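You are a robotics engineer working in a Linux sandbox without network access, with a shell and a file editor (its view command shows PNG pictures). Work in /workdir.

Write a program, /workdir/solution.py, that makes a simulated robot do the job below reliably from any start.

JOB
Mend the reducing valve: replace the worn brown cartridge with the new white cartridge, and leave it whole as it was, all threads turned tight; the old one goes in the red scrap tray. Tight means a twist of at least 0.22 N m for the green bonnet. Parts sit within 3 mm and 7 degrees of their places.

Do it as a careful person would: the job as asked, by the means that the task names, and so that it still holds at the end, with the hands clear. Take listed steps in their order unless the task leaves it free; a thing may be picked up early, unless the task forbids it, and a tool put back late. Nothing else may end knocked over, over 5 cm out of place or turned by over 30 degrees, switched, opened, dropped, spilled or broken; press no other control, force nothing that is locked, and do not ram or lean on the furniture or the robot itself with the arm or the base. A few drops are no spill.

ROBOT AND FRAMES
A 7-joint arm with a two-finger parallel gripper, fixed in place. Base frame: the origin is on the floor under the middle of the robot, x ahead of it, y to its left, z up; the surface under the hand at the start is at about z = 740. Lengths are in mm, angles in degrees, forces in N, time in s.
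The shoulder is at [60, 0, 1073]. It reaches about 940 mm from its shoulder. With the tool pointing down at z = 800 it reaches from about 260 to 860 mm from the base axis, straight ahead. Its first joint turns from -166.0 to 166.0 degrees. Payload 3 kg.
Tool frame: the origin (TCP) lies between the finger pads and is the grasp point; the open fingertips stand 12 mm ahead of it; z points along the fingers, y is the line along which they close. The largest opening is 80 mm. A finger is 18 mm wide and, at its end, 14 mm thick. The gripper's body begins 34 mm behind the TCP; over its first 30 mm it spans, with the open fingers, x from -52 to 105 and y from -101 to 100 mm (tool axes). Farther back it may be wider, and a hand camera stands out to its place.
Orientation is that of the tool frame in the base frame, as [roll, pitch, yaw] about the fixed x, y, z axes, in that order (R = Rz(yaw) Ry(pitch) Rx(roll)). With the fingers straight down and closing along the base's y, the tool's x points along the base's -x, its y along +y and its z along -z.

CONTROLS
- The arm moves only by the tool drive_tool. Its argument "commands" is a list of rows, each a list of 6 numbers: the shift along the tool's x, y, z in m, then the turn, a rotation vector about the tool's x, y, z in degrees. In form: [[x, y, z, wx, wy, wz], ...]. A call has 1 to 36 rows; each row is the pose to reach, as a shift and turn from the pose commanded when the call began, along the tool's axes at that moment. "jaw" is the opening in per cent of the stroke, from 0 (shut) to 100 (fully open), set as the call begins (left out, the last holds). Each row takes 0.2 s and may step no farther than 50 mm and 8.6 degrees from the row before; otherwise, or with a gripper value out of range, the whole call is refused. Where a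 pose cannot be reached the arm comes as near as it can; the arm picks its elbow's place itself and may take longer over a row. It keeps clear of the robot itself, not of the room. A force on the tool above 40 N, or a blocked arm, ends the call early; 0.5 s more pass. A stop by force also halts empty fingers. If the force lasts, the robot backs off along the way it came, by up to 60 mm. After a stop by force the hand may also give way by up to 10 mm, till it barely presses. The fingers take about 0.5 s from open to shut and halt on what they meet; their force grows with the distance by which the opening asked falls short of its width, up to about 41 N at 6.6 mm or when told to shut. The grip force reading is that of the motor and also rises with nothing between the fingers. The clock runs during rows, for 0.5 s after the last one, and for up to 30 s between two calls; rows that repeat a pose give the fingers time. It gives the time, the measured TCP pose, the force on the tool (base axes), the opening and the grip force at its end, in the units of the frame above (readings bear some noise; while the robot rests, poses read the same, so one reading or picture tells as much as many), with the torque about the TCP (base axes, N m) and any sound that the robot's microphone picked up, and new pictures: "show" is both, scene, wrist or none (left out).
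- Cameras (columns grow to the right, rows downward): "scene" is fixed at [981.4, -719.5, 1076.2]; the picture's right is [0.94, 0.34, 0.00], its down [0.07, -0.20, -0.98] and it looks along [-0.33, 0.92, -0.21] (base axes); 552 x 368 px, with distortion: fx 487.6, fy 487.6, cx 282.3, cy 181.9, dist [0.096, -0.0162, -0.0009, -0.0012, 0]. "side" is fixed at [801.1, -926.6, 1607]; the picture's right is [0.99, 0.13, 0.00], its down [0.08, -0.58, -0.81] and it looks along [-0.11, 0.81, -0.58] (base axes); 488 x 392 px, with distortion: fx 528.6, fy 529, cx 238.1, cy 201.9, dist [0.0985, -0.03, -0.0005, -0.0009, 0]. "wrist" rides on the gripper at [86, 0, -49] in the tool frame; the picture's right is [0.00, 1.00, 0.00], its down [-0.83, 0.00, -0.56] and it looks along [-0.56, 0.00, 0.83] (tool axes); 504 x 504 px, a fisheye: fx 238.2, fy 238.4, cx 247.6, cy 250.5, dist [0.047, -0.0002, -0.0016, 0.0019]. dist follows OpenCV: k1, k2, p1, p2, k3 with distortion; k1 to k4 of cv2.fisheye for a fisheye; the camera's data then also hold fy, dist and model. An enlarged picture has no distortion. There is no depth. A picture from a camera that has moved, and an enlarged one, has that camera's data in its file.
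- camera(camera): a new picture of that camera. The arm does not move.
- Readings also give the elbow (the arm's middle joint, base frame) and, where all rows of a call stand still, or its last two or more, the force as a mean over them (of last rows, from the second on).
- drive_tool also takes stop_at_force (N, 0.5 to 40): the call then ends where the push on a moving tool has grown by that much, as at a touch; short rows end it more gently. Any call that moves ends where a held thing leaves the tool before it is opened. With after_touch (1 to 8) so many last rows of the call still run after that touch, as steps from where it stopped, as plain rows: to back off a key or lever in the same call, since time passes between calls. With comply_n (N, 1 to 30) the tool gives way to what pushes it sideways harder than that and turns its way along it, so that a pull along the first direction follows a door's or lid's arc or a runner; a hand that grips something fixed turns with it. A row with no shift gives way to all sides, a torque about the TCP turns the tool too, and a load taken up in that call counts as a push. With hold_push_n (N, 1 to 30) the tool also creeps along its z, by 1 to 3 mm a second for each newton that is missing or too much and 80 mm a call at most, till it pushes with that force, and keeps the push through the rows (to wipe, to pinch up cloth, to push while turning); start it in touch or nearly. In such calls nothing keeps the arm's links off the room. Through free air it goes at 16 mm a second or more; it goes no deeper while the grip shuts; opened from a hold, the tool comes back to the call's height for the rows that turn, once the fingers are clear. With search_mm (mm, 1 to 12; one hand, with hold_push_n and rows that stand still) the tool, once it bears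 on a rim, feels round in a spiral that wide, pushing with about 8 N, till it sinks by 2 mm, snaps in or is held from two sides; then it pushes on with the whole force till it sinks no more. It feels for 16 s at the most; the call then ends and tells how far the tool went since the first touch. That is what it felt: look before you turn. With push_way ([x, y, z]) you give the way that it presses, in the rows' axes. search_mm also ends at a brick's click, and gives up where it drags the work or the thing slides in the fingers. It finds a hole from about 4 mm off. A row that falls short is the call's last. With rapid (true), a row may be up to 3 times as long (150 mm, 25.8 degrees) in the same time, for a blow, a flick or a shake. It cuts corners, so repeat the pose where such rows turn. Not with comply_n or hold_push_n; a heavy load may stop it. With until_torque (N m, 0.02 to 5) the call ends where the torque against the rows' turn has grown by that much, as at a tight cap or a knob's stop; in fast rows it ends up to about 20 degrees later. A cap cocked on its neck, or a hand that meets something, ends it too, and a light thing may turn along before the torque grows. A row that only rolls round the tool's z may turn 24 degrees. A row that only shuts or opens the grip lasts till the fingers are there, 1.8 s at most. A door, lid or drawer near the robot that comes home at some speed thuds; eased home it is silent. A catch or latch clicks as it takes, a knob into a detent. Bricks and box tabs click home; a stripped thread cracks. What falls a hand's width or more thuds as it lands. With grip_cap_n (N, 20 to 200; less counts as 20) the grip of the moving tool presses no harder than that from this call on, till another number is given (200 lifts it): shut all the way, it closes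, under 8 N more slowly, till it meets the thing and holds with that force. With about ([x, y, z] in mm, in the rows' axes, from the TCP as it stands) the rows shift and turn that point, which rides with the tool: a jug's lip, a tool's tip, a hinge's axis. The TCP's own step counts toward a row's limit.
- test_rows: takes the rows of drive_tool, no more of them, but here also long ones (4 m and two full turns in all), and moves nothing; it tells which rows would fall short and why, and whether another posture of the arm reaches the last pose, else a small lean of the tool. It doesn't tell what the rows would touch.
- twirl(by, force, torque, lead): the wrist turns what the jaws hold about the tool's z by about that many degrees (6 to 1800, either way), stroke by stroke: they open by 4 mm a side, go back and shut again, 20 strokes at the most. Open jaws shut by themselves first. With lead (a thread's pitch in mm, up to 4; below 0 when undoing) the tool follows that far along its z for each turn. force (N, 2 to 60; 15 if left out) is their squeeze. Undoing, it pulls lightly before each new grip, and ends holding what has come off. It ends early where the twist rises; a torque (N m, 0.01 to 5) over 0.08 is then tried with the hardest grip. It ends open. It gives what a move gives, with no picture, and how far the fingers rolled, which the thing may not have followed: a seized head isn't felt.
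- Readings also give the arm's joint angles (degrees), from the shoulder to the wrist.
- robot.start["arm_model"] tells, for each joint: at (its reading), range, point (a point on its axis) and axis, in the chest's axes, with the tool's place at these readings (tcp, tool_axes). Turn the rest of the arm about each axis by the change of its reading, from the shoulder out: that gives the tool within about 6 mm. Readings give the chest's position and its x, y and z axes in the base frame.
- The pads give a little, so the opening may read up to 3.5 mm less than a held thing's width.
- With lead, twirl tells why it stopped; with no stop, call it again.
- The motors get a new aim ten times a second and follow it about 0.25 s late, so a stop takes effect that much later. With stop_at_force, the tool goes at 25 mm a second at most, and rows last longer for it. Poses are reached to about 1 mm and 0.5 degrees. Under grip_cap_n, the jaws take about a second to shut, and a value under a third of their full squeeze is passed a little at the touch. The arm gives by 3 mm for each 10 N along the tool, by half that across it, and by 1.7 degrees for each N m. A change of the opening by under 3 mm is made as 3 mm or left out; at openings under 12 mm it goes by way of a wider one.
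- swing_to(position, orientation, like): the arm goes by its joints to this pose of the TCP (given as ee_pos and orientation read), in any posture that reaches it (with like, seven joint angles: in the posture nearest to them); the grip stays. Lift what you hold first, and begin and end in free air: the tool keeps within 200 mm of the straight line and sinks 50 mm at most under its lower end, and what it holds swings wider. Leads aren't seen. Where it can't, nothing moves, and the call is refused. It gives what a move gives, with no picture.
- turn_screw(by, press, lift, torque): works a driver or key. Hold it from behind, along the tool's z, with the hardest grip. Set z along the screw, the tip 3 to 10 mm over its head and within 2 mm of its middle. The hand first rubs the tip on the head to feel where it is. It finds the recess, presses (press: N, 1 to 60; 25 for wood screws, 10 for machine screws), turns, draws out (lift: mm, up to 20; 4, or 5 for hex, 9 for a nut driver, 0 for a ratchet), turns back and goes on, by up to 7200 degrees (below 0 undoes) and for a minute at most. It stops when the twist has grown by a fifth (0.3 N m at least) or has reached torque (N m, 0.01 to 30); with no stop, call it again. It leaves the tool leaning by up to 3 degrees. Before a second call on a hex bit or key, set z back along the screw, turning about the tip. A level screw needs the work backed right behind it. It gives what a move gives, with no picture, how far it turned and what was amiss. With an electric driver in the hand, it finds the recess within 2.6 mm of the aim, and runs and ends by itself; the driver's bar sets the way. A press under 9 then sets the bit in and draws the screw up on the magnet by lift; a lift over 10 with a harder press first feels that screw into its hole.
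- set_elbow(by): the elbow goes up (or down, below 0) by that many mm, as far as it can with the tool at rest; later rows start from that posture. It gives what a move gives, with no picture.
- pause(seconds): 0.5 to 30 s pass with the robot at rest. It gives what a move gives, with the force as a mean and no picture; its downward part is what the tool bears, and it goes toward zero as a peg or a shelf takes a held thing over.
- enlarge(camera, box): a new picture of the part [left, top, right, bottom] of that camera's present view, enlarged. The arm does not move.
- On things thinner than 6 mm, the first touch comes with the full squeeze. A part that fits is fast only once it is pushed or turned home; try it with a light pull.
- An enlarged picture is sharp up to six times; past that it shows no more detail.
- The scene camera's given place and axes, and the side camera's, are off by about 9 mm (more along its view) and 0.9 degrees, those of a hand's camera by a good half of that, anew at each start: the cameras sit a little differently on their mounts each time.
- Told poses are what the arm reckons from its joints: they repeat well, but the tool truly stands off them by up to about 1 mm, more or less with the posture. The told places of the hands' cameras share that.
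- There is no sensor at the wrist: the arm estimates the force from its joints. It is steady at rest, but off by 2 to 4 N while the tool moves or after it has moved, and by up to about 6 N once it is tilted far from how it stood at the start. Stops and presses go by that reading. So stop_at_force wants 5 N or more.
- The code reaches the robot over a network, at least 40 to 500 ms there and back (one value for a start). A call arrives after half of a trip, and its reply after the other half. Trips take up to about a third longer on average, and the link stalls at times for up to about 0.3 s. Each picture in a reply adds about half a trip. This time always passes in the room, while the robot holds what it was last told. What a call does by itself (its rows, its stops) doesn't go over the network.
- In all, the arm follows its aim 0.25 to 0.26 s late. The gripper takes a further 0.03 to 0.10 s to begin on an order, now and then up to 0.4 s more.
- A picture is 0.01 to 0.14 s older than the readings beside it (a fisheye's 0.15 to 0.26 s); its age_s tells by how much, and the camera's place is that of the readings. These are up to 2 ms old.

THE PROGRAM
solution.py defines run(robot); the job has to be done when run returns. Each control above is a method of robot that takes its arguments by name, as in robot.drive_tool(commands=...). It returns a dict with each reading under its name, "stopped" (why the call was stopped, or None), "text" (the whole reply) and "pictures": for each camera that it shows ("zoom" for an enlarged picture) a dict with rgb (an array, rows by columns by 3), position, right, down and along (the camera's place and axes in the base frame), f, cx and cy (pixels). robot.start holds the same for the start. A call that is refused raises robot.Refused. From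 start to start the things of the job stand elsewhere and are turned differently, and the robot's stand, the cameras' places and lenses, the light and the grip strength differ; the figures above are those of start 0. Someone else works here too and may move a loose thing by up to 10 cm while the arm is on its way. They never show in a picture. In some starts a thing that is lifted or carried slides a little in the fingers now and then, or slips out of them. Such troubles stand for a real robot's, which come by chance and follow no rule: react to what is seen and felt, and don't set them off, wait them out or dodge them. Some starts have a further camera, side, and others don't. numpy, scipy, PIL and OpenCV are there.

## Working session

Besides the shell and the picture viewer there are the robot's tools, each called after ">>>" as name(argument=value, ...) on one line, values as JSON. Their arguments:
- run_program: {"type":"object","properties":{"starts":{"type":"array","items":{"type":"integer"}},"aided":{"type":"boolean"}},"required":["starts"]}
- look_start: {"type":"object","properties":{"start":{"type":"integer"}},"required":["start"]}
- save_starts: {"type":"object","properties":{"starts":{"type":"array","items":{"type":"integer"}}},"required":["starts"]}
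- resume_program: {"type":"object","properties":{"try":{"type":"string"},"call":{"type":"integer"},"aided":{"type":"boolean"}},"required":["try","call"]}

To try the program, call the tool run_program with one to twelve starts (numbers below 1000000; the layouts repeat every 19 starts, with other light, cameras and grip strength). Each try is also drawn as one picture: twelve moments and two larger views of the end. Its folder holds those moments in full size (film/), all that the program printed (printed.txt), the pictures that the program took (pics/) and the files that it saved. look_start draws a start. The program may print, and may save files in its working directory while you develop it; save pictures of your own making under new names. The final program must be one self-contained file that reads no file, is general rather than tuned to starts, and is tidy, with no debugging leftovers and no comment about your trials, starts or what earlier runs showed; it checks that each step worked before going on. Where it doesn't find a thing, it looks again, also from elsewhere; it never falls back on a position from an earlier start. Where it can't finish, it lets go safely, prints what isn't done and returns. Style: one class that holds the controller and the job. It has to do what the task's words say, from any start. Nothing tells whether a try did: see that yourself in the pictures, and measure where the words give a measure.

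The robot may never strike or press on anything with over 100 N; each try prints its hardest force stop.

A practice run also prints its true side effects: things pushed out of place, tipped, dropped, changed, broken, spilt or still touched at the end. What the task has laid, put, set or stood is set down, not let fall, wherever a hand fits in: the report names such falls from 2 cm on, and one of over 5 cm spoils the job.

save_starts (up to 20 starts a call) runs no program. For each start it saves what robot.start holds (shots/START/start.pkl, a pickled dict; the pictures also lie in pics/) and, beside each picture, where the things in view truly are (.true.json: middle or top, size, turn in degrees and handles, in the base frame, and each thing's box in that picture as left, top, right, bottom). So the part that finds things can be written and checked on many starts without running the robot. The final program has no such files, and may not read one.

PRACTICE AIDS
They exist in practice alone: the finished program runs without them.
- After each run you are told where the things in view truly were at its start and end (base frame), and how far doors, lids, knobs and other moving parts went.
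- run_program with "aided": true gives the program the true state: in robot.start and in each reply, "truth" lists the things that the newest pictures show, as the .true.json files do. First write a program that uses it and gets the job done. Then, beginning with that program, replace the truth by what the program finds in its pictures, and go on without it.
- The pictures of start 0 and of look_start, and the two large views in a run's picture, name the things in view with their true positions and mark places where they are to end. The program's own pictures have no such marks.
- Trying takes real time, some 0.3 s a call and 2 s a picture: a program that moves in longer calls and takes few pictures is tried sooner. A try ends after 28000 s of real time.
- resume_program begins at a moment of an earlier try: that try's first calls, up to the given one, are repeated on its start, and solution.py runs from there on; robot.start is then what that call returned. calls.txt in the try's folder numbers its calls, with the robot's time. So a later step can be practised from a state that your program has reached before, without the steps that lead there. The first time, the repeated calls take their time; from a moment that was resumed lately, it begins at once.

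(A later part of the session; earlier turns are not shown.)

```bash
cd /workdir; sed -n 1,420p src.py
```

```text
"""Replace the cartridge of a reducing valve, guided by the hand camera and by touch.

Lengths are in mm and angles in degrees. All parts are round: a profile is the half section
of one, as (radius, height over its foot).
"""
from types import SimpleNamespace as Record

import cv2
import numpy as np
from scipy.spatial.transform import Rotation

BODY = [(0, 54), (15.4, 54), (15.4, 76.4), (17, 78), (22.4, 78), (24.1, 76.3), (24.1, 66), (27.8, 66),
        (27.8, 53), (0, 53)]
CARTRIDGE = [(0, 0), (13.5, 0), (15, 1.7), (15, 24), (22.5, 24), (22.5, 26.5), (14.5, 27), (14.5, 30.8),
             (13.3, 32), (7, 32), (7, 50.6), (5.5, 52), (0, 52)]
# seat: height of the foot over the board when fitted; entry: height over the seat from which it is
# guided; waist: height over its foot at which it is best gripped (on the bonnet, its solid cap and not the
# seam under that, in which a pad can catch); fit: how it holds.
PARTS = {
    'worn': dict(label='worn cartridge', colour='brown', seat=54, entry=18, waist=48, fit='push',
                 profile=CARTRIDGE),
    'new': dict(label='new cartridge', colour='light', seat=54, entry=18, waist=48, fit='push',
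                profile=CARTRIDGE),
    'slip': dict(label='slip ring', colour='blue', seat=81, entry=7, waist=5, fit='loose',
                 profile=[(15, 1), (16, 0), (22.4, 0), (22.4, 10), (16, 10), (15, 9)]),
    'spring': dict(label='spring', colour='light', seat=86, entry=5, waist=29, fit='loose',
                   profile=[(8.5, 0), *((12.2, height) for height in np.linspace(0, 35.1, 10)), (8.5, 35.1)]),
    'cup': dict(label='spring cup', colour='brass', seat=116, entry=2.5, waist=5, fit='loose',
                profile=[(0, 6), (12.7, 6), (12.7, 0), (16.4, 0), (16.4, 9.6), (14.9, 11.2), (7, 11.2), (7, 19.2),
                         (6, 20.2), (0, 20.2)]),
    'bonnet': dict(label='bonnet', colour='green', seat=66, entry=19, waist=74, fit='thread',
                   profile=[(0, 26), (24.5, 26), (24.5, 0), (29.1, 0), (29.1, 26.5), (27, 28.4), (22, 28.4), (22, 77),
                            (21.3, 78), (12, 78), (12, 85.5), (10.4, 87), (6, 87), (6, 96.7), (4.7, 98), (0, 98)]),
    'scale': dict(label='scale ring', colour='yellow', seat=144, entry=11, waist=4, fit='loose',
                  profile=[(12.5, 1.1), (13.6, 0), (23.5, 0), (23.5, 9), (13.6, 9), (12.5, 7.9)]),
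    'knob': dict(label='setting knob', colour='red', seat=154, entry=6, waist=12, fit='snap',
                 profile=[(0, 10), (6, 10), (6, 0), (17, 0), (17, 18), (15, 20), (0, 20)]),
}
ABOVE_CARTRIDGE = ['slip', 'spring', 'cup', 'bonnet', 'scale', 'knob']
EITHER_WAY_UP = ('slip', 'spring', 'scale')
WOBBLY = ('spring', 'cup')  # these have play on the valve
PITCH, THREAD = 2.0, 8.0    # the bonnet's thread: advance per turn, and length
TWIST = 0.36                # N m, safely over the 0.22 that counts as tight
# The valve's plate, pipes, clamps and gauge as posts (along, across, radius, top).
FITTINGS = ([(u, v, 14, 10) for u in range(-110, 111, 20) for v in range(-50, 51, 20)]
            + [(u, 0, 19, 60) for u in range(-60, 61, 15)] + [(u, 0, 11, 52) for u in (-112, -80, 80, 112)]
            + [(u, v, 12, 60) for u in (-95, 95) for v in (-14, 0, 14)] + [(u, -50, 13, 60) for u in (-9, 0, 9)])
# colour: (hue, hue tolerance, least saturation)
HUES = {'red': (2, 14, .55), 'brown': (20, 12, .3), 'brass': (38, 14, .45), 'yellow': (48, 14, .55),
        'green': (140, 22, .33), 'teal': (180, 18, .17), 'blue': (220, 18, .45)}
# Points on the hand's hull in tool axes: its body, the box on its back, the camera, and the wrist.
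HAND = ([(x, y, z) for x, z in ((-22, -34), (0, -34), (22, -34), (-31, -62), (31, -62)) for y in range(-102, 103, 17)]
        + [(-52, y, -58) for y in range(-60, 61, 20)]
        + [(x, y, z) for x, z in ((50, -62), (68, -46), (86, -34), (105, -52)) for y in (-14, 14)]
        + [(r * np.cos(a), r * np.sin(a), z) for r, z in ((95, -112), (80, -180), (80, -260))
           for a in np.radians(range(0, 360, 20))])
LOOKOUTS = ((530, (45, 20, -5)), (680, (0, 22, 44)), (450, (65, 35, 5, -25)))   # distance and azimuths
LEANS = (0, 15, -20, 28, -35, -50)
BOARD_TOP = 749.0           # nominal; corrected by touch
SHOULDER = np.array([60.0, 0.0, 1073.0])
REACH = 780.0               # from the shoulder's axis, with the fingers straight down
FINGERTIP = 12.0
PLAY = 18.0                 # by which the fingers open beyond a part
BERTH = 125.0               # within which a tall part can keep the hand from a low one
SURE = 0.46                 # share of a part's edges that has to show for it to count as found
CELL = 2.5                  # of the maps of the board
UP = np.array([0.0, 0.0, 1.0])


class ValveRepair:
    """Controller and job. After a RuntimeError the next step starts from the state it left; a LookupError ends all."""

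    def __init__(self, robot):
        self.robot, self.snapped = robot, False
        self.note(robot.start)
        self.pos, self.rot = self.tcp.copy(), self.tcp_rot.copy()
        self.yaw, self.lean = self.heading(-self.rot[:, 0]), 0.0
        self.opening = robot.start['finger_gap']
        self.lens = robot.start['pictures']['wrist']
        self.eye = (self.lens['position'] - self.pos) @ self.rot
        self.sight = self.rot.T @ self.picture_axes(self.lens)
        self.mount = np.zeros(6)
        self.floor = BOARD_TOP
        self.parts = {name: self.new_part(name) for name in PARTS}
        self.stack = [self.parts[name] for name in ['worn'] + ABOVE_CARTRIDGE]
        self.held = self.hold = self.crowded = None
        self.shaken, self.spring_offset = False, np.zeros(2)
        self.valve = self.tray = self.grey = self.table = self.room = self.first_views = None
        self.fittings, self.leaflet = np.zeros((0, 4)), np.zeros((0, 4))
        self.grid = np.stack(np.meshgrid(np.arange(100, 1100, CELL), np.arange(-500, 900, CELL), indexing='ij'), -1)

    @staticmethod
    def new_part(name):
        """A part's data and state: its pose if known, else a hint of its place; the grasps that failed on it."""
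        part = Record(name=name, **PARTS[name], foot=None, axis=UP, hint=None, missed=[])
        part.profile = np.array(part.profile, float)
        part.profiles, part.coiled = [part.profile], name == 'spring'
        part.radius, part.height = part.profile.max(0)
        part.size = max(2 * part.radius, part.height)
        sides = list(zip(part.profile, np.roll(part.profile, -1, 0)))
        radii = [max(radius for (radius, a), (_, b) in sides if min(a, b) <= height < max(a, b))
                 for height in range(int(part.height))]
        part.width = 2 * radii[part.waist] - 1
        part.skin = np.array([[(radius * np.cos(a), radius * np.sin(a), height + 0.5)
                               for a in np.radians(range(0, 360, 6))] for height, radius in enumerate(radii)])
        return part

    # ---- geometry

    @staticmethod
    def axes(heading, slope=0.0):
        return Rotation.from_euler('ZY', [heading, slope], degrees=True).as_matrix()

    @classmethod
    def tool_axes(cls, yaw, lean=0.0):
        """Fingers down, closing across the heading yaw, and leaning toward that heading."""
        return cls.axes(yaw, -lean) * [-1, 1, -1]

    @staticmethod
    def heading(vector):
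        return float(np.degrees(np.arctan2(vector[1], vector[0])))

    @staticmethod
    def slope(axis):
        return float(np.degrees(np.arctan2(np.hypot(*axis[:2]), axis[2])))

    @staticmethod
    def nearest_turn(angle, reference):
        return reference + (angle - reference + 180) % 360 - 180

    @staticmethod
    def apart(place, other):
        return np.linalg.norm(place[..., :2] - other[..., :2], axis=-1)

    def frame(self, axis):
        return self.axes(self.heading(axis), self.slope(axis))

    def azimuth(self, place):
        return self.heading(place[:2] - SHOULDER[:2])

    def point(self, place, height=0.0):
        return np.array([place[0], place[1], self.floor + height])

    @staticmethod
    def underside(part, axis):
        """Height of the part's lowest point over its foot."""
        return (part.profile @ [-np.hypot(*axis[:2]), axis[2]]).min()

    def placed(self):
        """The loose parts whose poses are known."""
        return [part for part in self.parts.values() if part.foot is not None]

    def stack_top(self):
        return max([BODY[3][1]] + [part.seat + part.height for part in self.stack])

    def skin(self, part, foot, axis, spacing=1):
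        """Points on the outside of the part in that pose."""
        return foot + part.skin[::spacing, ::spacing].reshape(-1, 3) @ self.frame(axis).T

    def held_pose(self, pos, rot):
        """Foot and axis of the held part with the tool in that pose."""
        return pos + rot @ self.hold.foot, rot @ self.hold.axis

    def carry_pose(self, ground, yaw, lean=None):
        """Place of the TCP, yaw and lean at which the held part rests on that point; upright if no lean is given."""
        lean = self.hold.lean if lean is None else lean
        foot, axis = self.held_pose(np.zeros(3), self.tool_axes(yaw, lean))
        middle = foot + axis * self.held.height / 2
        return ground - [*middle[:2], foot[2] + self.underside(self.held, axis)], yaw, lean

    # ---- room for the hand

    def obstacles(self, skip=None):
        """All known things as upright posts (x, y, radius, top)."""
        posts = [self.leaflet]
        if self.valve is not None:
            rings = np.vstack([BODY] + [part.profile + [0, part.seat] for part in self.stack])
            posts += [np.c_[np.tile(self.valve, (len(rings), 1)), rings], self.fittings + [*self.valve, 0, 0]]
        if self.tray is not None and (skip is None or self.apart(skip.foot, self.tray) > 65):
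            posts.append([[*self.tray, 85, 30]])
        for part in self.parts.values():
            if part.foot is not None and part is not skip:
                for radius, height in part.profile[part.profile[:, 0] > 0]:
                    x, y, z = part.foot + height * part.axis
                    posts.append([[x, y, radius, z - self.floor + radius * np.hypot(*part.axis[:2])]])
            elif part.hint is not None and part is not skip:
                posts.append([[*part.hint[:2], part.size / 2, part.hint[2] - self.floor + part.size / 2]])
        return np.vstack(posts) + [0, 0, 0, self.floor]

    def clearance(self, pos, yaw, lean, opening, posts, loaded=False):
        """Least gap between the posts and the hand, with its load, in that pose or above it."""
        fingers = [(x, side * (opening / 2 + out), z) for x in (-9, 9) for side in (-1, 1)
                   for out, z in ((0, 12), (14, 12), (24, -12))]
        rot = self.tool_axes(yaw, lean)
        points = pos + np.array(HAND + fingers) @ rot.T
        over_board = 4 * (points[:len(HAND), 2].min() - self.floor)
        if loaded:
            points = np.vstack([points, self.skin(self.held, *self.held_pose(pos, rot), 5)])
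        posts = posts[self.apart(posts, pos) < posts[:, 2] + 150 + 4 * abs(lean)]
        beside = self.apart(points[:, None], posts) - posts[:, 2]
        return np.maximum(beside, points[:, 2:] - posts[:, 3]).min(initial=over_board)

    def reachable(self, pos, yaw, lean):
        """Whether the wrist stays within the arm's length, there and a little above, and off its joints' ends."""
        way, turn = self.tool_axes(yaw, lean)[:, 2], yaw - self.azimuth(pos)
        wrists = pos - 210 * way - SHOULDER + [[0, 0, 0], [0, 0, 70]]
        length = np.hypot(np.linalg.norm(np.cross(wrists, way), axis=1) - 88, wrists @ way).max()
        bent_back = lean * np.cos(np.radians(turn)) > (self.apart(pos, SHOULDER) - 160) / 12
        return length < 700 and -95 <= turn <= (185 if lean > -40 else 160) and not bent_back

    def approaches(self, part):
        """(cost, waist, yaw, lean) of the ways to come at a part; cheap ones leave it easy to stand up."""
        azimuth, slope = self.azimuth(part.foot), self.slope(part.axis)
        in_line = self.heading(part.axis) + np.arange(-360, 271, 90) if slope > 2 else []
        waists = {part.waist, *range(part.waist % 9, int(part.height), 9 if slope > 30 else 100)}
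        for yaw in [*(azimuth + np.arange(-90, 181, 15)), *in_line]:
            along, across, up = part.axis @ self.axes(yaw)
            forward = self.heading([up, along])
            for lean in {*LEANS, round(np.clip(-forward, min(LEANS), max(LEANS)))}:
                tilt = self.nearest_turn(lean + forward, 0)
                cost = (10 * abs(across) + 3 * (abs(tilt) > 4) + max(0, -50 - tilt, tilt - 28) / 10
                        if abs(across) < 0.1 else 20 + 20 * abs(across) * np.hypot(along, up))
                cost += abs(lean) / 60 + abs(yaw - azimuth - 45) / 100
                cost += sum(6 for missed in part.missed if np.hypot(*(missed - [yaw, lean])) < 25)
                yield from ((cost + min(4, abs(waist - part.waist) / 3), waist, yaw, lean) for waist in waists)

    def pinch(self, skin, pos, yaw, lean):
        """How fingers that come down to that pose meet the skin: (TCP centred on it, width, least opening, depth)."""
        rot = self.tool_axes(yaw, lean)
        x, y, z = ((skin - pos) @ rot).T
        met = (np.abs(x) < 9.5) & (z < FINGERTIP + 0.5)
        if not met.any() or z[met].min() > FINGERTIP - 4.5 or z[np.abs(x) < 24].min() < -32:
            return None
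        low, high = y[met].min(), y[met].max()
        passed = np.any([(np.abs(x - way[0]) < 10.5) & (z - way[2] < FINGERTIP + 1.5)
                         for way in np.outer(np.arange(0, 60, 10), rot[2])], axis=0)
        depths = [FINGERTIP - z[met & (np.abs(x) < 7) & (np.abs(y - side) < 0.5)].min(initial=FINGERTIP)
                  for side in (low, high)]
        middle = (low + high) / 2
        return pos + middle * rot[:, 1], high - low - 1, 2 * np.abs(y[passed] - middle).max() + 7, np.mean(depths)

    def best_grasp(self, part, posts):
        """The grasp with the most room and the best hold; its offset is that of the TCP from the part's foot."""
        skin, best = self.skin(part, part.foot, part.axis), Record(rating=-np.inf)
        rest = part.foot[2] + self.underside(part, part.axis)
        posts = posts[posts[:, 3] > rest + 3]
        for cost, waist, yaw, lean in sorted(self.approaches(part)):
            pos, rot = part.foot + waist * part.axis, self.tool_axes(yaw, lean)
            pos[2] = max(pos[2], rest + 1.5 - FINGERTIP * rot[2, 2] + 9 * abs(rot[2, 0]))
            for lift in range(0, 40, 3) if 12 - cost > best.rating and self.reachable(pos, yaw, lean) else ():
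                pinch = self.pinch(skin, pos + lift * UP, yaw, lean)
                if pinch and pinch[2] < 80 and 12 - cost - lift / 3 > best.rating:
                    place, width, opening, depth = pinch
                    room = min(self.clearance(place, yaw, lean, opening, posts), 12)
                    square = abs(part.axis @ rot[:, 1]) < 0.1
                    proper = square and abs(width - part.width) < 2.5
                    rating = room - cost - lift / 3 - 3 * max(0, 7 - depth) - 2 * (not proper) - (room < 2) * 30
                    if rating > best.rating:
                        best = Record(rating=rating, room=room, offset=place - part.foot, yaw=yaw, lean=lean,
                                      width=width, square=square, proper=proper and waist == part.waist and lift < 4,
                                      opening=min(80, opening + 2 * np.clip(room - 5, 0, 6)))
        return best

    # ---- motion

    def note(self, reply):
        self.reading = reply
        self.snapped |= 'heard: snap' in reply.get('text', '')
        self.tcp = np.array(reply['ee_pos'], float)
        self.tcp_rot = Rotation.from_euler('xyz', reply['orientation'], degrees=True).as_matrix()

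    def adopt(self, share):
        """Take that share of the measured pose for the commanded one, so that later rows make up for the error."""
        self.pos = self.pos + share * (self.tcp - self.pos)
        error = Rotation.from_matrix(self.rot.T @ self.tcp_rot).as_rotvec()
        self.rot = self.rot @ Rotation.from_rotvec(share * error).as_matrix()

    def drive(self, poses, **options):
        """Run through poses (place, yaw, lean); tell whether the last one was reached without a stop."""
        for first in range(0, len(poses), 36):
            chunk = poses[first:first + 36]
            rows = [[*((pos - self.pos) @ self.rot / 1000),
                     *Rotation.from_matrix(self.rot.T @ self.tool_axes(yaw, lean)).as_rotvec(degrees=True)]
                    for pos, yaw, lean in chunk]
            self.note(self.robot.drive_tool(commands=[[float(x) for x in row] for row in rows], **options))
            stop = self.reading['stopped'] or ('out of reach' if 'out of reach' in self.reading['text'] else '')
            along = [np.linalg.norm(pos - self.tcp) + 50 * np.linalg.norm(self.tool_axes(yaw, lean) - self.tcp_rot)
                     for pos, yaw, lean in chunk]
            pos, self.yaw, self.lean = chunk[int(np.argmin(along)) if stop else -1]
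            self.pos, self.rot = np.array(pos, float), self.tool_axes(self.yaw, self.lean)
            if stop and ("row's line" not in stop or 'until_torque' in options):
                self.yaw = self.nearest_turn(self.heading(self.tcp_rot[:, 1]) - 90, self.yaw)
                self.lean = self.heading((self.tcp_rot[:, 2] @ self.axes(self.yaw))[::-2] * [-1, 1])
                self.rot = self.tool_axes(self.yaw, self.lean)
            if "row's line" in stop:
                self.pos[2] = self.tcp[2]
            elif stop:
                self.adopt(1)
            if self.held and not max(1, self.opening - 4.5) < self.reading['finger_gap'] < self.opening + 4.5:
                label = self.held.label
                self.let_go()
                raise RuntimeError(f'the {label} slipped')
            if stop:
                return False
        return True

    @staticmethod
    def leg(start, end, step):
        """Poses (x, y, z, yaw, lean) along a straight line, starting and ending gently."""
        way = end - start
        length, turn = np.linalg.norm(way[:3]), np.hypot(*way[3:])
        rolling = length < 1e-6 and start[4] == end[4] == 0
        count = int(np.ceil(max(length / step, turn / (21 if rolling else 7.5))))
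        speeds = np.r_[0.35, 0.7, np.ones(count - 2), 0.7, 0.35] if count > 2 else np.ones(count)
        return list(start + np.outer(np.cumsum(speeds) / max(speeds.sum(), 1), way))

    def follow(self, corners, step=36.0, **options):
        """Go through poses (x, y, z, yaw, lean) in free air and come to rest."""
        poses = [np.array([*self.pos, self.yaw, self.lean])]
        for corner in corners:
            poses += self.leg(poses[-1], np.array(corner, float), step)
        if not self.drive([(p[:3], p[3], p[4]) for p in poses + poses[-1:]], **options):
            raise RuntimeError('the arm was stopped on its way')

    def go(self, pos, yaw=None, lean=None, **options):
        self.follow([[*pos, self.yaw if yaw is None else yaw, self.lean if lean is None else lean]], **options)

    def free_height(self, poses, height):
        """The least height, from that one up, at which the hand is well clear in these poses (x, y, yaw, lean)."""
        posts = self.obstacles()
        for x, y, *turn in poses:
            if self.held:
                height = max(height, self.carry_pose(self.point((x, y), 20), *turn)[0][2])
            while self.clearance(np.array([x, y, height]), *turn, self.opening, posts, self.held is not None) < 15:
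                height += 5
        return height

    def within_reach(self, place):
        return place - self.axes(self.azimuth(place))[:, 0] * max(0, self.apart(place, SHOULDER) - REACH + 20)

    def travel(self, pos, yaw, lean=0.0, opening=None):
        """Go up, across at a height that clears everything, and down; empty jaws may change on the way."""
        self.opening = self.opening if opening is None or self.held else opening
        corners = np.array([[*self.pos[:2], self.yaw, self.lean]] + 3 * [[*pos[:2], yaw, lean]])
        slow_turn = 8 + self.apart(pos, self.pos) / 4
        if abs(yaw - self.yaw) > (8 if lean or self.lean else slow_turn):  # the rest of it is a quick, upright roll
            corners[1:3, :2], corners[1:3, 3] = self.within_reach(pos)[:2], 0
            corners[1, 2] = np.clip(yaw, self.yaw - slow_turn, self.yaw + slow_turn)
        way = [pose for start, end in zip(corners, corners[1:])
               for pose in np.linspace(start, end, int(np.abs(end - start).max() / 12) + 2)]
        height = self.free_height(way, max(min(self.pos[2], self.floor + 250), min(self.pos[2], pos[2])))
        corners = np.insert(corners, 2, [max(height, self.pos[2])] + 3 * [height], axis=1)
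        self.follow([*corners, [*pos, yaw, lean]], **({} if self.held else {'jaw': self.opening / 0.8}))

    def hover(self, pos, yaw, lean=0.0, opening=None):
        """Travel to a point, or as near over it as there is room."""
        self.opening = self.opening if opening is None or self.held else opening
        self.travel(np.array([*pos[:2], self.free_height([(*pos[:2], yaw, lean)], pos[2])]), yaw, lean)

    def lower(self, height, force=7.0, slow=12.0, step=1.5):
        """Go straight to that height, slowly over the last stretch; tell whether something stopped the hand."""
        near = min(self.pos[2], height + slow)
        heights = [*np.linspace(self.pos[2], near, int(np.ceil((self.pos[2] - near) / 20)) + 1)[1:],
                   *np.linspace(near, height, int(np.ceil(abs(near - height) / step)) + 1)[1:], height]
        return not self.drive([(np.array([*self.pos[:2], z]), self.yaw, self.lean) for z in heights],
                              stop_at_force=force)

    def rise(self, by, step=20.0):
        self.go(self.pos + max(by, 0) * UP, step=step)

    def line_up(self, pos, yaw, lean):
        """Go to a pose nearby and take out the arm's own error."""
        self.go(pos, yaw, lean, step=12)
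        if np.linalg.norm(pos - self.tcp) + 40 * np.linalg.norm(self.rot - self.tcp_rot) > 0.8:
            self.adopt(0.7)
            self.go(pos, yaw, lean)

    def jaws(self, opening):
        """Move the fingers, anew if a stop by force halts them; tell whether they got through."""
        self.held, self.opening = None, opening
        return any(self.drive([(self.pos, self.yaw, self.lean)], jaw=opening / 0.8) for _ in range(3))

    def grip(self, part, width):
        """Shut the fingers; tell whether they hold a thing of that width, or anything if it is not known."""
        shut = self.jaws(0)
        self.opening = self.reading['finger_gap']
        self.held = part if shut and (abs(self.opening - width) < 3 if width else self.opening > 1.3) else None
        return self.held is not None

    def release(self):
        self.jaws(min(self.opening + PLAY, 80))

    def let_go(self):
        """Set down right here whatever is still in the fingers, and count the part as lost."""
        part, self.held = self.held, None
        part.foot, part.hint = None, self.point(self.pos, part.height / 2)
        if self.apart(self.pos, self.valve) < 30:
            part.hint = self.point(self.valve, part.seat + part.height / 2)
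        if self.reading['finger_gap'] > 3:
            self.lower(self.floor + FINGERTIP, slow=400, step=2.5)
        self.release()
        self.rise(part.hint[2] + part.size / 2 + 30 - self.pos[2], step=8)

    # ---- pictures

    @staticmethod
    def picture_axes(picture):
        return Rotation.from_matrix(np.array([picture['right'], picture['down'], picture['along']]).T).as_matrix()

    def view(self, picture, scale=0.63):
        """A picture with its camera's data; scale is the pixels per mm on what it looks at."""
        axes = self.picture_axes(picture)
        eye, rot = np.array(picture['position'], float), axes @ self.sight.T
        return Record(rgb=np.ascontiguousarray(picture['rgb']), eye=eye, axes=axes, pos=eye - rot @ self.eye,
                      rot=rot, gap=self.reading['finger_gap'], centre=np.array([picture['cx'], picture['cy']]),
                      focal=np.array([picture['f'], picture.get('fy', picture['f'])]), dist=picture.get('dist'),
                      scale=scale)

    def camera(self, view, mount=None):
        """The camera's true place and axes, given the error of its mount."""
```

```bash
cd /workdir; sed -n 420,840p src.py
```

```text
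        """The camera's true place and axes, given the error of its mount."""
        mount = self.mount if mount is None else mount
        return view.eye + view.axes @ mount[:3], view.axes @ Rotation.from_rotvec(mount[3:], degrees=True).as_matrix()

    def project(self, view, points, mount=None):
        eye, axes = self.camera(view, mount)
        rays = (points - eye) @ axes
        if view.dist is None:
            return view.centre + view.focal * rays[..., :2] / rays[..., 2:]
        off_axis = np.linalg.norm(rays[..., :2], axis=-1, keepdims=True) + 1e-9
        angle = np.arctan2(off_axis, rays[..., 2:])
        angle = angle * np.polyval([*view.dist[::-1], 1], angle ** 2)
        return view.centre + view.focal * rays[..., :2] * angle / off_axis

    def in_sight(self, view, points):
        """Which points lie in the picture and are not hidden by the hand."""
        eye = self.eye + self.sight @ self.mount[:3]
        rays = (points - view.pos) @ view.rot - eye
        pixels, size = self.project(view, points), np.array(view.rgb.shape[1::-1])
        seen = (pixels > 3).all(-1) & (pixels < size - 4).all(-1) & (-rays[..., 0] < 4 * rays[..., 2])
        if view.dist is not None:
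            seen &= np.linalg.norm(pixels - view.centre, axis=-1) < 0.5 * size[0]
        for x in (10, 0, -10):
            share = (x - eye[0]) / np.minimum(rays[..., 0], -1e-6)
            y, z = np.abs(eye[1] + share * rays[..., 1]), eye[2] + share * rays[..., 2]
            seen &= (share > 1) | (z > FINGERTIP + 1) | (y < view.gap / 2 - 1) | (y > view.gap / 2 + 16 + (12 - z) / 2)
        return seen

    @staticmethod
    def sample(image, pixels):
        flat = pixels.reshape(-1, pixels.shape[-2], 2).astype(np.float32)
        values = cv2.remap(image, flat[..., 0], flat[..., 1], cv2.INTER_LINEAR, borderMode=cv2.BORDER_REPLICATE)
        return values.reshape(pixels.shape[:-1] + image.shape[2:])

    def snapshot(self):
        return self.view(self.robot.camera(camera='wrist')['pictures']['wrist'])

    def zoom(self, centre, size):
        """An enlarged picture of the region of that size round a point."""
        whole = self.view(self.lens)
        whole.eye, whole.axes = self.tcp + self.tcp_rot @ self.eye, self.tcp_rot @ self.sight
        limit, distance = np.array(whole.rgb.shape[1::-1]), np.linalg.norm(centre - whole.eye)
        half = int(np.clip(whole.focal[0] * size / 2 / distance, 42, 0.3 * limit.min()))
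        x, y = np.clip(self.project(whole, centre), half, limit - half).astype(int).tolist()
        picture = self.robot.enlarge(camera='wrist', box=[x - half, y - half, x + half, y + half])['pictures']['zoom']
        return self.prepare(self.view(picture, picture['f'] / distance))

    def prepare(self, view, colour=None):
        """A copy of the view with the run of its edges and of fine stripes; with a colour, only near that colour."""
        def blur(image, width):
            return cv2.GaussianBlur(image, (0, 0), width * view.scale)

        def doubled_angles(image):
            down, right = np.gradient(image * view.scale, axis=(0, 1))
            return np.dstack([(right ** 2 - down ** 2).sum(2), 2 * (right * down).sum(2)])

        def levelled(field, noise):
            return np.float32(field / (np.linalg.norm(field, axis=2, keepdims=True) + noise) * near)

        lab, near = cv2.GaussianBlur(np.float32(cv2.cvtColor(view.rgb, cv2.COLOR_RGB2LAB)), (0, 0), 1.0), 1.0
        if colour:
            off = cv2.distanceTransform(np.uint8(self.colour(view, colour) < 0.5), cv2.DIST_L2, 3) / view.scale
            near = np.clip((12 if colour == 'light' else 6) - off, 0, 3)[..., None] / 3
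        return Record(**{**vars(view), 'lab': lab, 'edges': levelled(doubled_angles(blur(lab, 0.9)), 12),
                         'stripes': levelled(blur(doubled_angles(lab[..., :1]), 0.7), 60)})

    def colour(self, view, name):
        """Mask of the pixels of that colour; light and dark are judged against the surroundings."""
        smooth = cv2.GaussianBlur(view.rgb, (0, 0), 0.7)
        hue, saturation, value = cv2.split(cv2.cvtColor((smooth / self.grey).astype(np.float32), cv2.COLOR_RGB2HSV))
        if name in HUES:
            middle, tolerance, least = HUES[name]
            mask = (np.abs(self.nearest_turn(hue, middle) - middle) < tolerance) & (saturation > least) & (value > .25)
        elif name in ('light', 'dark'):
            contrast = smooth.max(2) / (cv2.medianBlur(smooth.max(2), min(2 * int(40 * view.scale) + 1, 255)) + 1.0)
            mask = (contrast > 1.3) & (saturation < .25) if name == 'light' else contrast < .75
        else:
            mask = (saturation < .25) & (value > 1.45) if name == 'white' else (saturation < .14) & (value > .35)
        return mask.astype(np.float32)

    # ---- fitting round parts to pictures

    def outline(self, view, shape, foot, axes, spacing=1.5):
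        """Points and tangents, in the part's own axes, of the edges that the camera sees."""
        eye = (self.camera(view)[0] - foot) @ axes
        bearing, distance = np.arctan2(eye[1], eye[0]), np.hypot(*eye[:2])
        section = np.zeros((800, 160), np.uint8)
        points, tangents = [], []
        for profile in shape.profiles:
            cv2.fillPoly(section, [np.round(4 * (profile + [0, 10])).astype(np.int32)], 1)
            for (radius, low), (next_radius, high) in zip(profile, np.roll(profile, -1, 0)):
                if radius > 0:
                    a = np.linspace(0, 2 * np.pi, int(6 * radius / spacing) + 6, endpoint=False)
                    points.append(np.c_[radius * np.cos(a), radius * np.sin(a), low + 0 * a])
                    tangents.append(np.c_[-np.sin(a), np.cos(a), 0 * a])
                if 0 < radius == next_radius < distance and not shape.coiled:
                    z = np.arange(low + 1, high, spacing)
                    for a in bearing + np.arccos(radius / distance) * np.array([-1, 1]):
                        points.append([radius * np.cos(a), radius * np.sin(a), 0] + np.outer(z, UP))
                        tangents.append(np.tile(UP, (len(z), 1)))
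        section[:, :2] = section[:, 2:3]
        section = cv2.erode(section, np.ones((3, 3), np.uint8))
        points, tangents = np.vstack(points), np.vstack(tangents)
        toward = (eye - points) / np.linalg.norm(eye - points, axis=1, keepdims=True)
        ray = points[:, None] + toward[:, None] * np.r_[0.8:16:0.8, 16:110:2][:, None]
        rows = np.clip(np.round(4 * (ray[..., 2] + 10)), 0, 799).astype(int)
        columns = np.clip(np.round(4 * np.hypot(ray[..., 0], ray[..., 1])), 0, 159).astype(int)
        seen = ~section[rows, columns].any(1) & self.in_sight(view, foot + points @ axes.T)
        return points[seen], tangents[seen]

    def edge_pixels(self, view, points, tangents, mount=None):
        """Where edges lie in the picture, and their normals there."""
        pixels = self.project(view, points, mount)
        along = self.project(view, points + 0.1 * tangents, mount) - pixels
        return pixels, along[:, ::-1] * [1, -1] / (np.linalg.norm(along, axis=1, keepdims=True) + 1e-9)

    def scan(self, view, shape, foot, axes, shifts):
        """(score, shift) of the shift that lays the part's edges best on those of the picture."""
        points, tangents = self.outline(view, shape, foot, axes, spacing=4)
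        if len(points) < 15:
            return 0.0, np.zeros(3)
        points = foot + points @ axes.T
        _, normals = self.edge_pixels(view, points, tangents @ axes.T)
        doubled = np.c_[normals[:, 0] ** 2 - normals[:, 1] ** 2, 2 * normals[:, 0] * normals[:, 1]]
        field = view.stripes if shape.coiled else view.edges
        agreement = (self.sample(field, self.project(view, points + shifts[:, None])) * doubled).sum(2)
        scores = (np.maximum(agreement, 0) ** 3).mean(1)
        return float(scores.max()), shifts[scores.argmax()]

    def match(self, view, pixels, normals, spread):
        """For each edge point, the offset along its normal to the likeliest edge, and a weight."""
        offsets = np.arange(-int(3 * spread) - 3, int(3 * spread) + 3.1, 0.5)
        across = pixels[:, None] + normals[:, None] * offsets[:, None]
        line = sum(self.sample(view.lab, across + side * normals[:, None, ::-1] * [1, -1]) for side in (-1.5, 0, 1.5))
        slope, offsets = np.linalg.norm(line[:, 4:] - line[:, :-4], axis=2) / 6, offsets[3:-3]
        before, here, after = slope[:, :-2], slope[:, 1:-1], slope[:, 2:]
        weight = (here >= before) * (here > after) * here ** 2 / (here ** 2 + 9) * np.exp(-(offsets / spread) ** 2 / 2)
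        finer = np.clip(0.5 * (before - after) / np.minimum(before - 2 * here + after, -1e-6), -0.5, 0.5)
        best = np.arange(len(pixels)), weight.argmax(1)
        return (offsets + 0.5 * finer)[best], weight[best]

    def climb(self, views, shape, pose, start, sigma):
        """The fit for coils, whose lines run the right way all over the part but at no fixed places."""
        def score(values):
            return np.mean([self.scan(view, shape, *pose(values)[:2], np.zeros((1, 3)))[0] for view in views])

        values = np.array(start, float)
        for share in (0.4, 0.3, 0.2, 0.15, 0.1, 0.05):
            for step in share * np.diag(sigma):
                values = max((values, values + step, values - step), key=score)
        return values, float(score(values))

    def fit(self, views, shape, pose, start, sigma, prior=None, widths=(1.0, 0.7, 0.5, 0.35, 0.3)):
        """Refine the values that pose() turns into (foot, axes, mount); gives them and the share of edges met."""
        if shape.coiled:
            return self.climb(views, shape, pose, start, sigma)
        values, stiffness = np.array(start, float), 1 / np.array(sigma, float) ** 2
        prior = values.copy() if prior is None else prior
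        for width in widths:
            normal, pull, scores = np.diag(stiffness), (prior - values) * stiffness, np.zeros(len(views))
            foot, axes, mount = pose(values)
            varied = [pose(values + change) for change in 0.01 * np.eye(len(values))]
            for index, view in enumerate(views):
                points, tangents = self.outline(view, shape, foot, axes)
                if len(points) < 30:
                    continue
                pixels, normals = self.edge_pixels(view, foot + points @ axes.T, tangents @ axes.T, mount)
                offsets, weights = self.match(view, pixels, normals, width * view.scale)
                slopes = np.array([((self.project(view, f + points @ a.T, m) - pixels) * normals).sum(1)
                                   for f, a, m in varied]) / 0.01
                weighted = slopes * weights / (2 * width * view.scale) ** 2
                normal, pull = normal + weighted @ slopes.T, pull + weighted @ offsets
                scores[index] = weights.mean()
            values = values + np.linalg.solve(normal, pull)
        return values, float(scores.mean())

    @staticmethod
    def lattice(*spans):
        """All sums of the multiples -count..count of each (step, count)."""
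        shifts = np.zeros((1, 3))
        for step, count in spans:
            shifts = (shifts[:, None] + np.outer(np.arange(-count, count + 1), step)).reshape(-1, 3)
        return shifts

    def sight_in(self, views, shape, foot, axes, reach, step=1.5):
        """(score, foot) from a scan of each view; the lines of sight through the best matches are crossed."""
        level = self.lattice(((step, 0, 0), int(reach / step)), ((0, step, 0), int(reach / step)))
        middle = foot + axes[:, 2] * np.vstack(shape.profiles)[:, 1].mean()
        normal, pull, scores = np.diag([1e-9, 1e-9, 1e-5]), np.zeros(3), []
        for view in views:
            score, shift = self.scan(view, shape, foot, axes, level)
            ray = middle + shift - self.camera(view)[0]
            across = (np.eye(3) - np.outer(ray, ray) / (ray @ ray)) * score ** 3
            normal, pull, scores = normal + across, pull + across @ shift, scores + [score]
        return np.mean(scores), foot + np.linalg.solve(normal, pull)

    def locate(self, views, shape, foot, axis=UP, reach=14):
        """(foot, score) of a thing with that axis near that foot; its height is fitted too, given several views."""
        axes = self.frame(axis)
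        return self.fit(views, shape, lambda values: (values, axes, None),
                        self.sight_in(views, shape, foot, axes, reach)[1], [3, 3, 3 if len(views) > 1 else 0.01])

    def refine(self, views, part, foot, axis, reach):
        """(score, foot, axis) of the part's pose that fits the views best, near the one given."""
        axes, half = self.frame(axis), part.height / 2

        def pose(values):
            turned = axes @ Rotation.from_rotvec([*values[3:], 0], degrees=True).as_matrix()
            return values[:3] - half * turned[:, 2], turned, None

        middle = self.sight_in(views, part, foot, axes, reach)[1] + half * axis
        values, score = self.fit(views, part, pose, [*middle, 0, 0], [5, 5, 5, 10, 10],
                                 widths=(2, 1.5, 1, 1, 0.7, 0.5, 0.35, 0.3))
        foot, axes, _ = pose(values)
        if part.name in EITHER_WAY_UP and axes[2, 2] < 0:
            return score, foot + part.height * axes[:, 2], -axes[:, 2]
        return score, foot, axes[:, 2]

    def is_possible(self, part, foot, axis):
        """Whether the part, in that pose, is over the open table and sunk neither into that nor into other parts."""
        points = self.skin(part, foot, axis, 4)
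        solids = [(body, self.point(self.valve), UP) for body in (BODY, [(0, 10), (27, 10), (27, 56), (0, 56)])]
        solids += [(other.profile, self.point(self.valve, other.seat), UP) for other in self.stack]
        solids += [(other.profile, other.foot, other.axis) for other in self.placed() if other is not part]
        for profile, base, way in solids:
            section = zip(np.linalg.norm(np.cross(points - base, way), axis=1), (points - base) @ way)
            if any(cv2.pointPolygonTest(np.float32(profile), point, True) > 3 for point in section):
                return False
        return points[:, 2].min() > self.floor - 14 and self.read_chart(self.table, points[None, :, :2]).mean() > 0.3

    def any_pose(self, views, part, middle):
        """(score, foot, axis) of the part near that point, however it lies."""
        views, half = [self.prepare(view, part.colour) for view in views], part.height / 2
        best = (0.0, middle, UP)

        def consider(centre, axis, reach):
            pose = self.refine(views, part, centre - half * axis, axis, reach)
            return pose if pose[0] > best[0] and self.is_possible(part, *pose[1:]) else best

        for axis in (UP,) if part.name in EITHER_WAY_UP else (UP, -UP):
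            best = consider(middle, axis, 24)
        if best[0] < 0.55:
            rough = []
            for slope in range(15, 91 if part.name in EITHER_WAY_UP else 166, 15):
                for heading in np.linspace(0, 360, int(28 * np.sin(np.radians(slope))), endpoint=False):
                    axes = self.axes(heading, slope)
                    score, foot = self.sight_in(views, part, middle - half * axes[:, 2], axes, 24, step=2.4)
                    rough.append((score, foot + half * axes[:, 2], axes[:, 2]))
            for _, centre, axis in sorted(rough, key=lambda pose: -pose[0])[:8]:
                best = consider(centre, axis, 9)
            for heading in range(0, 720, 90):
                _, foot, axis = best
                best = consider(foot + half * axis, self.frame(axis) @ self.axes(heading, 4)[:, 2], 5)
        return best

    def look_at_hold(self):
        """Measure how far the part has slid along its axis in the fingers."""
        part, (foot, axis) = self.held, self.held_pose(self.tcp, self.tcp_rot)
        view = self.zoom(foot + axis * part.height / 2, 1.25 * max(2 * part.radius, 0.8 * part.height) + 12)
        (foot, axis), axes = self.held_pose(view.pos, view.rot), self.frame(axis)
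        _, shift = self.scan(view, part, foot, axes, self.lattice((0.5 * axis, 18)))
        (slide,), score = self.fit([view], part, lambda values: (foot + values[0] * axis, axes, None),
                                   [shift @ axis], [3], np.zeros(1))
        if score > 0.25:
            self.hold.foot = self.hold.foot + slide * self.hold.axis

    # ---- the layout

    def overview(self, distance, azimuths):
        """Whole pictures from high over the board."""
        views = []
        self.rise((1120 if self.valve is None else self.floor + 220) - self.pos[2], step=36)
        for azimuth in azimuths:
            self.travel(self.axes(azimuth) @ [distance, 0, 1120] + SHOULDER * [1, 1, 0], azimuth, opening=0)
            views.append(self.snapshot())
        return views

    def look_round(self, centre, size, height):
        """Enlarged pictures of a point from three sides, with the TCP that far over it."""
        views, azimuth = [], self.azimuth(centre)
        for turn in (-70, 50, 170) if self.yaw < azimuth + 50 else (170, 50, -70):
            self.hover(self.within_reach(centre + height * UP), azimuth + turn, opening=80)
            views.append(self.zoom(centre, size))
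        return views

    def chart(self, views, colour, height, blur=0.0):
        """Map over the grid of the share of views in which the point at that height has that colour."""
        points = np.dstack([self.grid, np.full(self.grid.shape[:2], self.floor + height)])
        seen = [self.in_sight(view, points) for view in views]
        votes = sum(self.sample(self.colour(view, colour), self.project(view, points)) * mask
                    for view, mask in zip(views, seen))
        share = (votes / np.maximum(sum(seen), 1)).astype(np.float32)
        return cv2.GaussianBlur(share, (0, 0), blur / CELL) if blur else share

    def peak(self, chart):
        best = np.unravel_index(chart.argmax(), chart.shape)
        return self.grid[best].copy(), chart[best]

    def read_chart(self, chart, places):
        return self.sample(chart.astype(np.float32), ((places - self.grid[0, 0]) / CELL)[..., ::-1])

    def spot_valve(self, views):
        """Rough place of the whole valve: the red knob over the green bonnet."""
        self.grey = np.median(np.vstack([view.rgb[60:300, 100:400].reshape(-1, 3) for view in views]), axis=0)
        place, strength = self.peak(self.chart(views, 'red', 168, 8) * self.chart(views, 'green', 95, 12))
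        return place if strength > 0.15 else None

    def valve_shape(self):
        """The valve's body and those parts on it that have no play to speak of."""
        fitted = [part.profile + [0, part.seat] for part in self.stack if part.name not in WOBBLY]
        return Record(profiles=[np.array(BODY, float), *fitted], coiled=False)

    def solve_mount(self, views):
        """Find the valve's axis and the error of the camera's mount together, from views all round."""
        shape, foot, seen = self.valve_shape(), self.point(self.valve), []
        for view in views:
            depth = (foot + 150 * UP - view.eye) / np.linalg.norm(foot + 150 * UP - view.eye)
            across = np.cross(depth, view.axes[:, 0])
            box = self.lattice((1.6 * view.axes[:, 0], 13), (1.6 * across, 13), (5 * depth, 4))
            seen.append(self.scan(view, shape, foot, np.eye(3), box)[1])
        design = np.vstack([np.hstack([np.eye(3)[:, :2], -view.axes]) for view in views])
        start = [*np.linalg.lstsq(design, np.ravel(seen), rcond=None)[0], 0, 0, 0]
        values, score = self.fit(views, shape, lambda v: (foot + [v[0], v[1], 0], np.eye(3), v[2:]), start,
                                 [20, 20, 5, 5, 8, .6, .6, .6], np.zeros(8), (2, 1.5, 1, 1, .7, .5, .4, .3, .3))
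        if score > 0.4:
            self.valve, self.mount = self.valve + values[:2], values[2:]
        return score > 0.4

    def calibrate(self):
        """Look at the valve from all sides, then touch its knob to learn the true heights."""
        views = []
        for turn, height in ((-60, 215), (15, 255), (90, 215), (165, 240)):
            self.travel(self.point(self.valve, height), self.azimuth(self.valve) + turn, opening=80)
            views.append(self.zoom(self.point(self.valve, 138), 135))
        if not self.solve_mount(views):
            return False
        top = self.stack_top() + FINGERTIP
        self.travel(self.point(self.valve, top + 20), self.azimuth(self.valve) + 45, opening=0)
        touched = self.lower(self.floor + top - 10, slow=20)
        if touched:
            error = self.tcp[2] - self.floor - top
            self.floor += error
            self.mount[:3] -= error * self.sight[2]
        self.rise(25)
        return touched

    def map_valve(self, views):
        """Find the line of the valve's clamps and pipes, and the gauge's side; follow the valve if it was moved."""
        clamps, brass = self.chart(views, 'green', 50, 6), self.chart(views, 'brass', 45, 6)
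        places = self.valve + self.lattice(((4, 0, 0), 30), ((0, 4, 0), 30))[:, None, :2]
        scores = np.array([self.read_chart(clamps, places + line * [[-95], [95]]).min(1)
                           * self.read_chart(brass, places + line * [[-60], [-45], [45], [60]]).mean(1)
                           for line in (self.axes(heading)[:2, 0] for heading in range(0, 180, 2))])
        best = scores.max(0).argmax()
        if scores[:, len(places) // 2].max() > 0.4 * scores.max():
            best = len(places) // 2
        self.valve, turn = places[best, 0], self.axes(2 * scores[:, best].argmax())[:2, :2]
        dial = self.read_chart(self.chart(views, 'light', 38, 6), self.valve + turn[:, 1] * [[-60], [60]])
        self.fittings = np.array(FITTINGS, float)
        self.fittings[:, :2] = self.fittings[:, :2] @ turn.T * (1 if dial[0] > dial[1] else -1)

    def map_board(self, views):
        """Chart the bare board inside the table's teal rim, and the leaflet that leans back from its foot."""
        rim = cv2.morphologyEx(np.uint8(self.chart(views, 'teal', -9) > 0.6), cv2.MORPH_OPEN, np.ones((3, 3)))
        rim[self.apart(self.grid, self.valve) > 700] = 0
        if rim.sum() < 200:
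            return False
        beyond = self.valve + self.axes(self.azimuth(self.valve))[:2, 0] * 450
        rim[self.apart(self.grid, np.minimum(beyond, self.grid[-1, -1])) < 5] = 1
        self.table = cv2.fillConvexPoly(np.zeros_like(rim), cv2.convexHull(cv2.findNonZero(rim)), 1) > 0
        sheet = np.uint8(self.chart(views, 'white', 0) > 0.6) * self.table
        _, labels, stats, _ = cv2.connectedComponentsWithStats(cv2.morphologyEx(sheet, cv2.MORPH_OPEN, np.ones((3, 3))))
        if len(stats) > 1 and stats[1:, cv2.CC_STAT_AREA].max() * CELL ** 2 > 8000:
            sheet = self.grid[labels == 1 + stats[1:, cv2.CC_STAT_AREA].argmax()]
            backs = [self.axes(self.azimuth(sheet.mean(0)) + turn)[:2, 0] for turn in np.arange(-50, 51)]
            back = max(backs, key=lambda way: np.sum(sheet @ way < np.percentile(sheet @ way, 0.1) + 10))
            front, side = np.percentile(sheet @ back, 0.1), np.array([-back[1], back[0]])
            ends = (sheet @ side)[sheet @ back < front + 25]
            # The valve may hide the end that is nearer to it.
            ends = np.append(ends, ends.min() + 420 if self.valve @ side > ends.mean() else ends.max() - 420)
            self.leaflet = np.array([[*(back * (front + 8 + 0.42 * height) + side * along), 10, height + 20]
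                                     for height in range(0, 261, 40)
                                     for along in np.arange(ends.min(), ends.max() + 15, 15)])
            self.table &= ((self.grid @ back < front - 5) | (self.grid @ side < ends.min() - 15)
                           | (self.grid @ side > ends.max() + 15))
        bare = np.uint8((self.chart(views, 'grey', 0) > 0.3) & self.table)
        self.room = cv2.distanceTransform(cv2.medianBlur(bare, 5), cv2.DIST_L2, 5) * CELL
        return True

    def spot_tray(self, views):
        place, strength = self.peak(self.chart(views, 'red', 18, 30) * self.table)
        self.tray = place if strength > 0.5 else self.tray
        return strength > 0.5

    def look_at_tray(self):
        """Follow the tray if it has been moved."""
        for _ in range(3):
            before, yaw = self.tray, self.azimuth(self.tray) + 90
            self.hover(self.point(self.tray + self.axes(yaw)[:2, 0] * 50, 190), yaw)
            if not self.spot_tray([self.snapshot()]):
                self.survey()
            if self.apart(self.tray, before) < 20:
                return

    def explore(self):
        """Find the valve, the tray and the new cartridge, from further places if need be."""
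        for lookout in LOOKOUTS:
            views = self.overview(*lookout)
            self.valve = self.spot_valve(views)
            if self.valve is not None and self.calibrate() and self.map_board(views) and self.spot_tray(views):
                self.map_valve(views)
                self.find(self.parts['new'], views)
                self.first_views = views
                return
        raise LookupError('the valve and the tray were not found')

    def survey(self, lookout=LOOKOUTS[0]):
        """Look over the board again, for things may have been moved."""
        views, before = self.overview(*lookout), self.valve
        self.spot_tray(views)
        self.map_valve(views)
```

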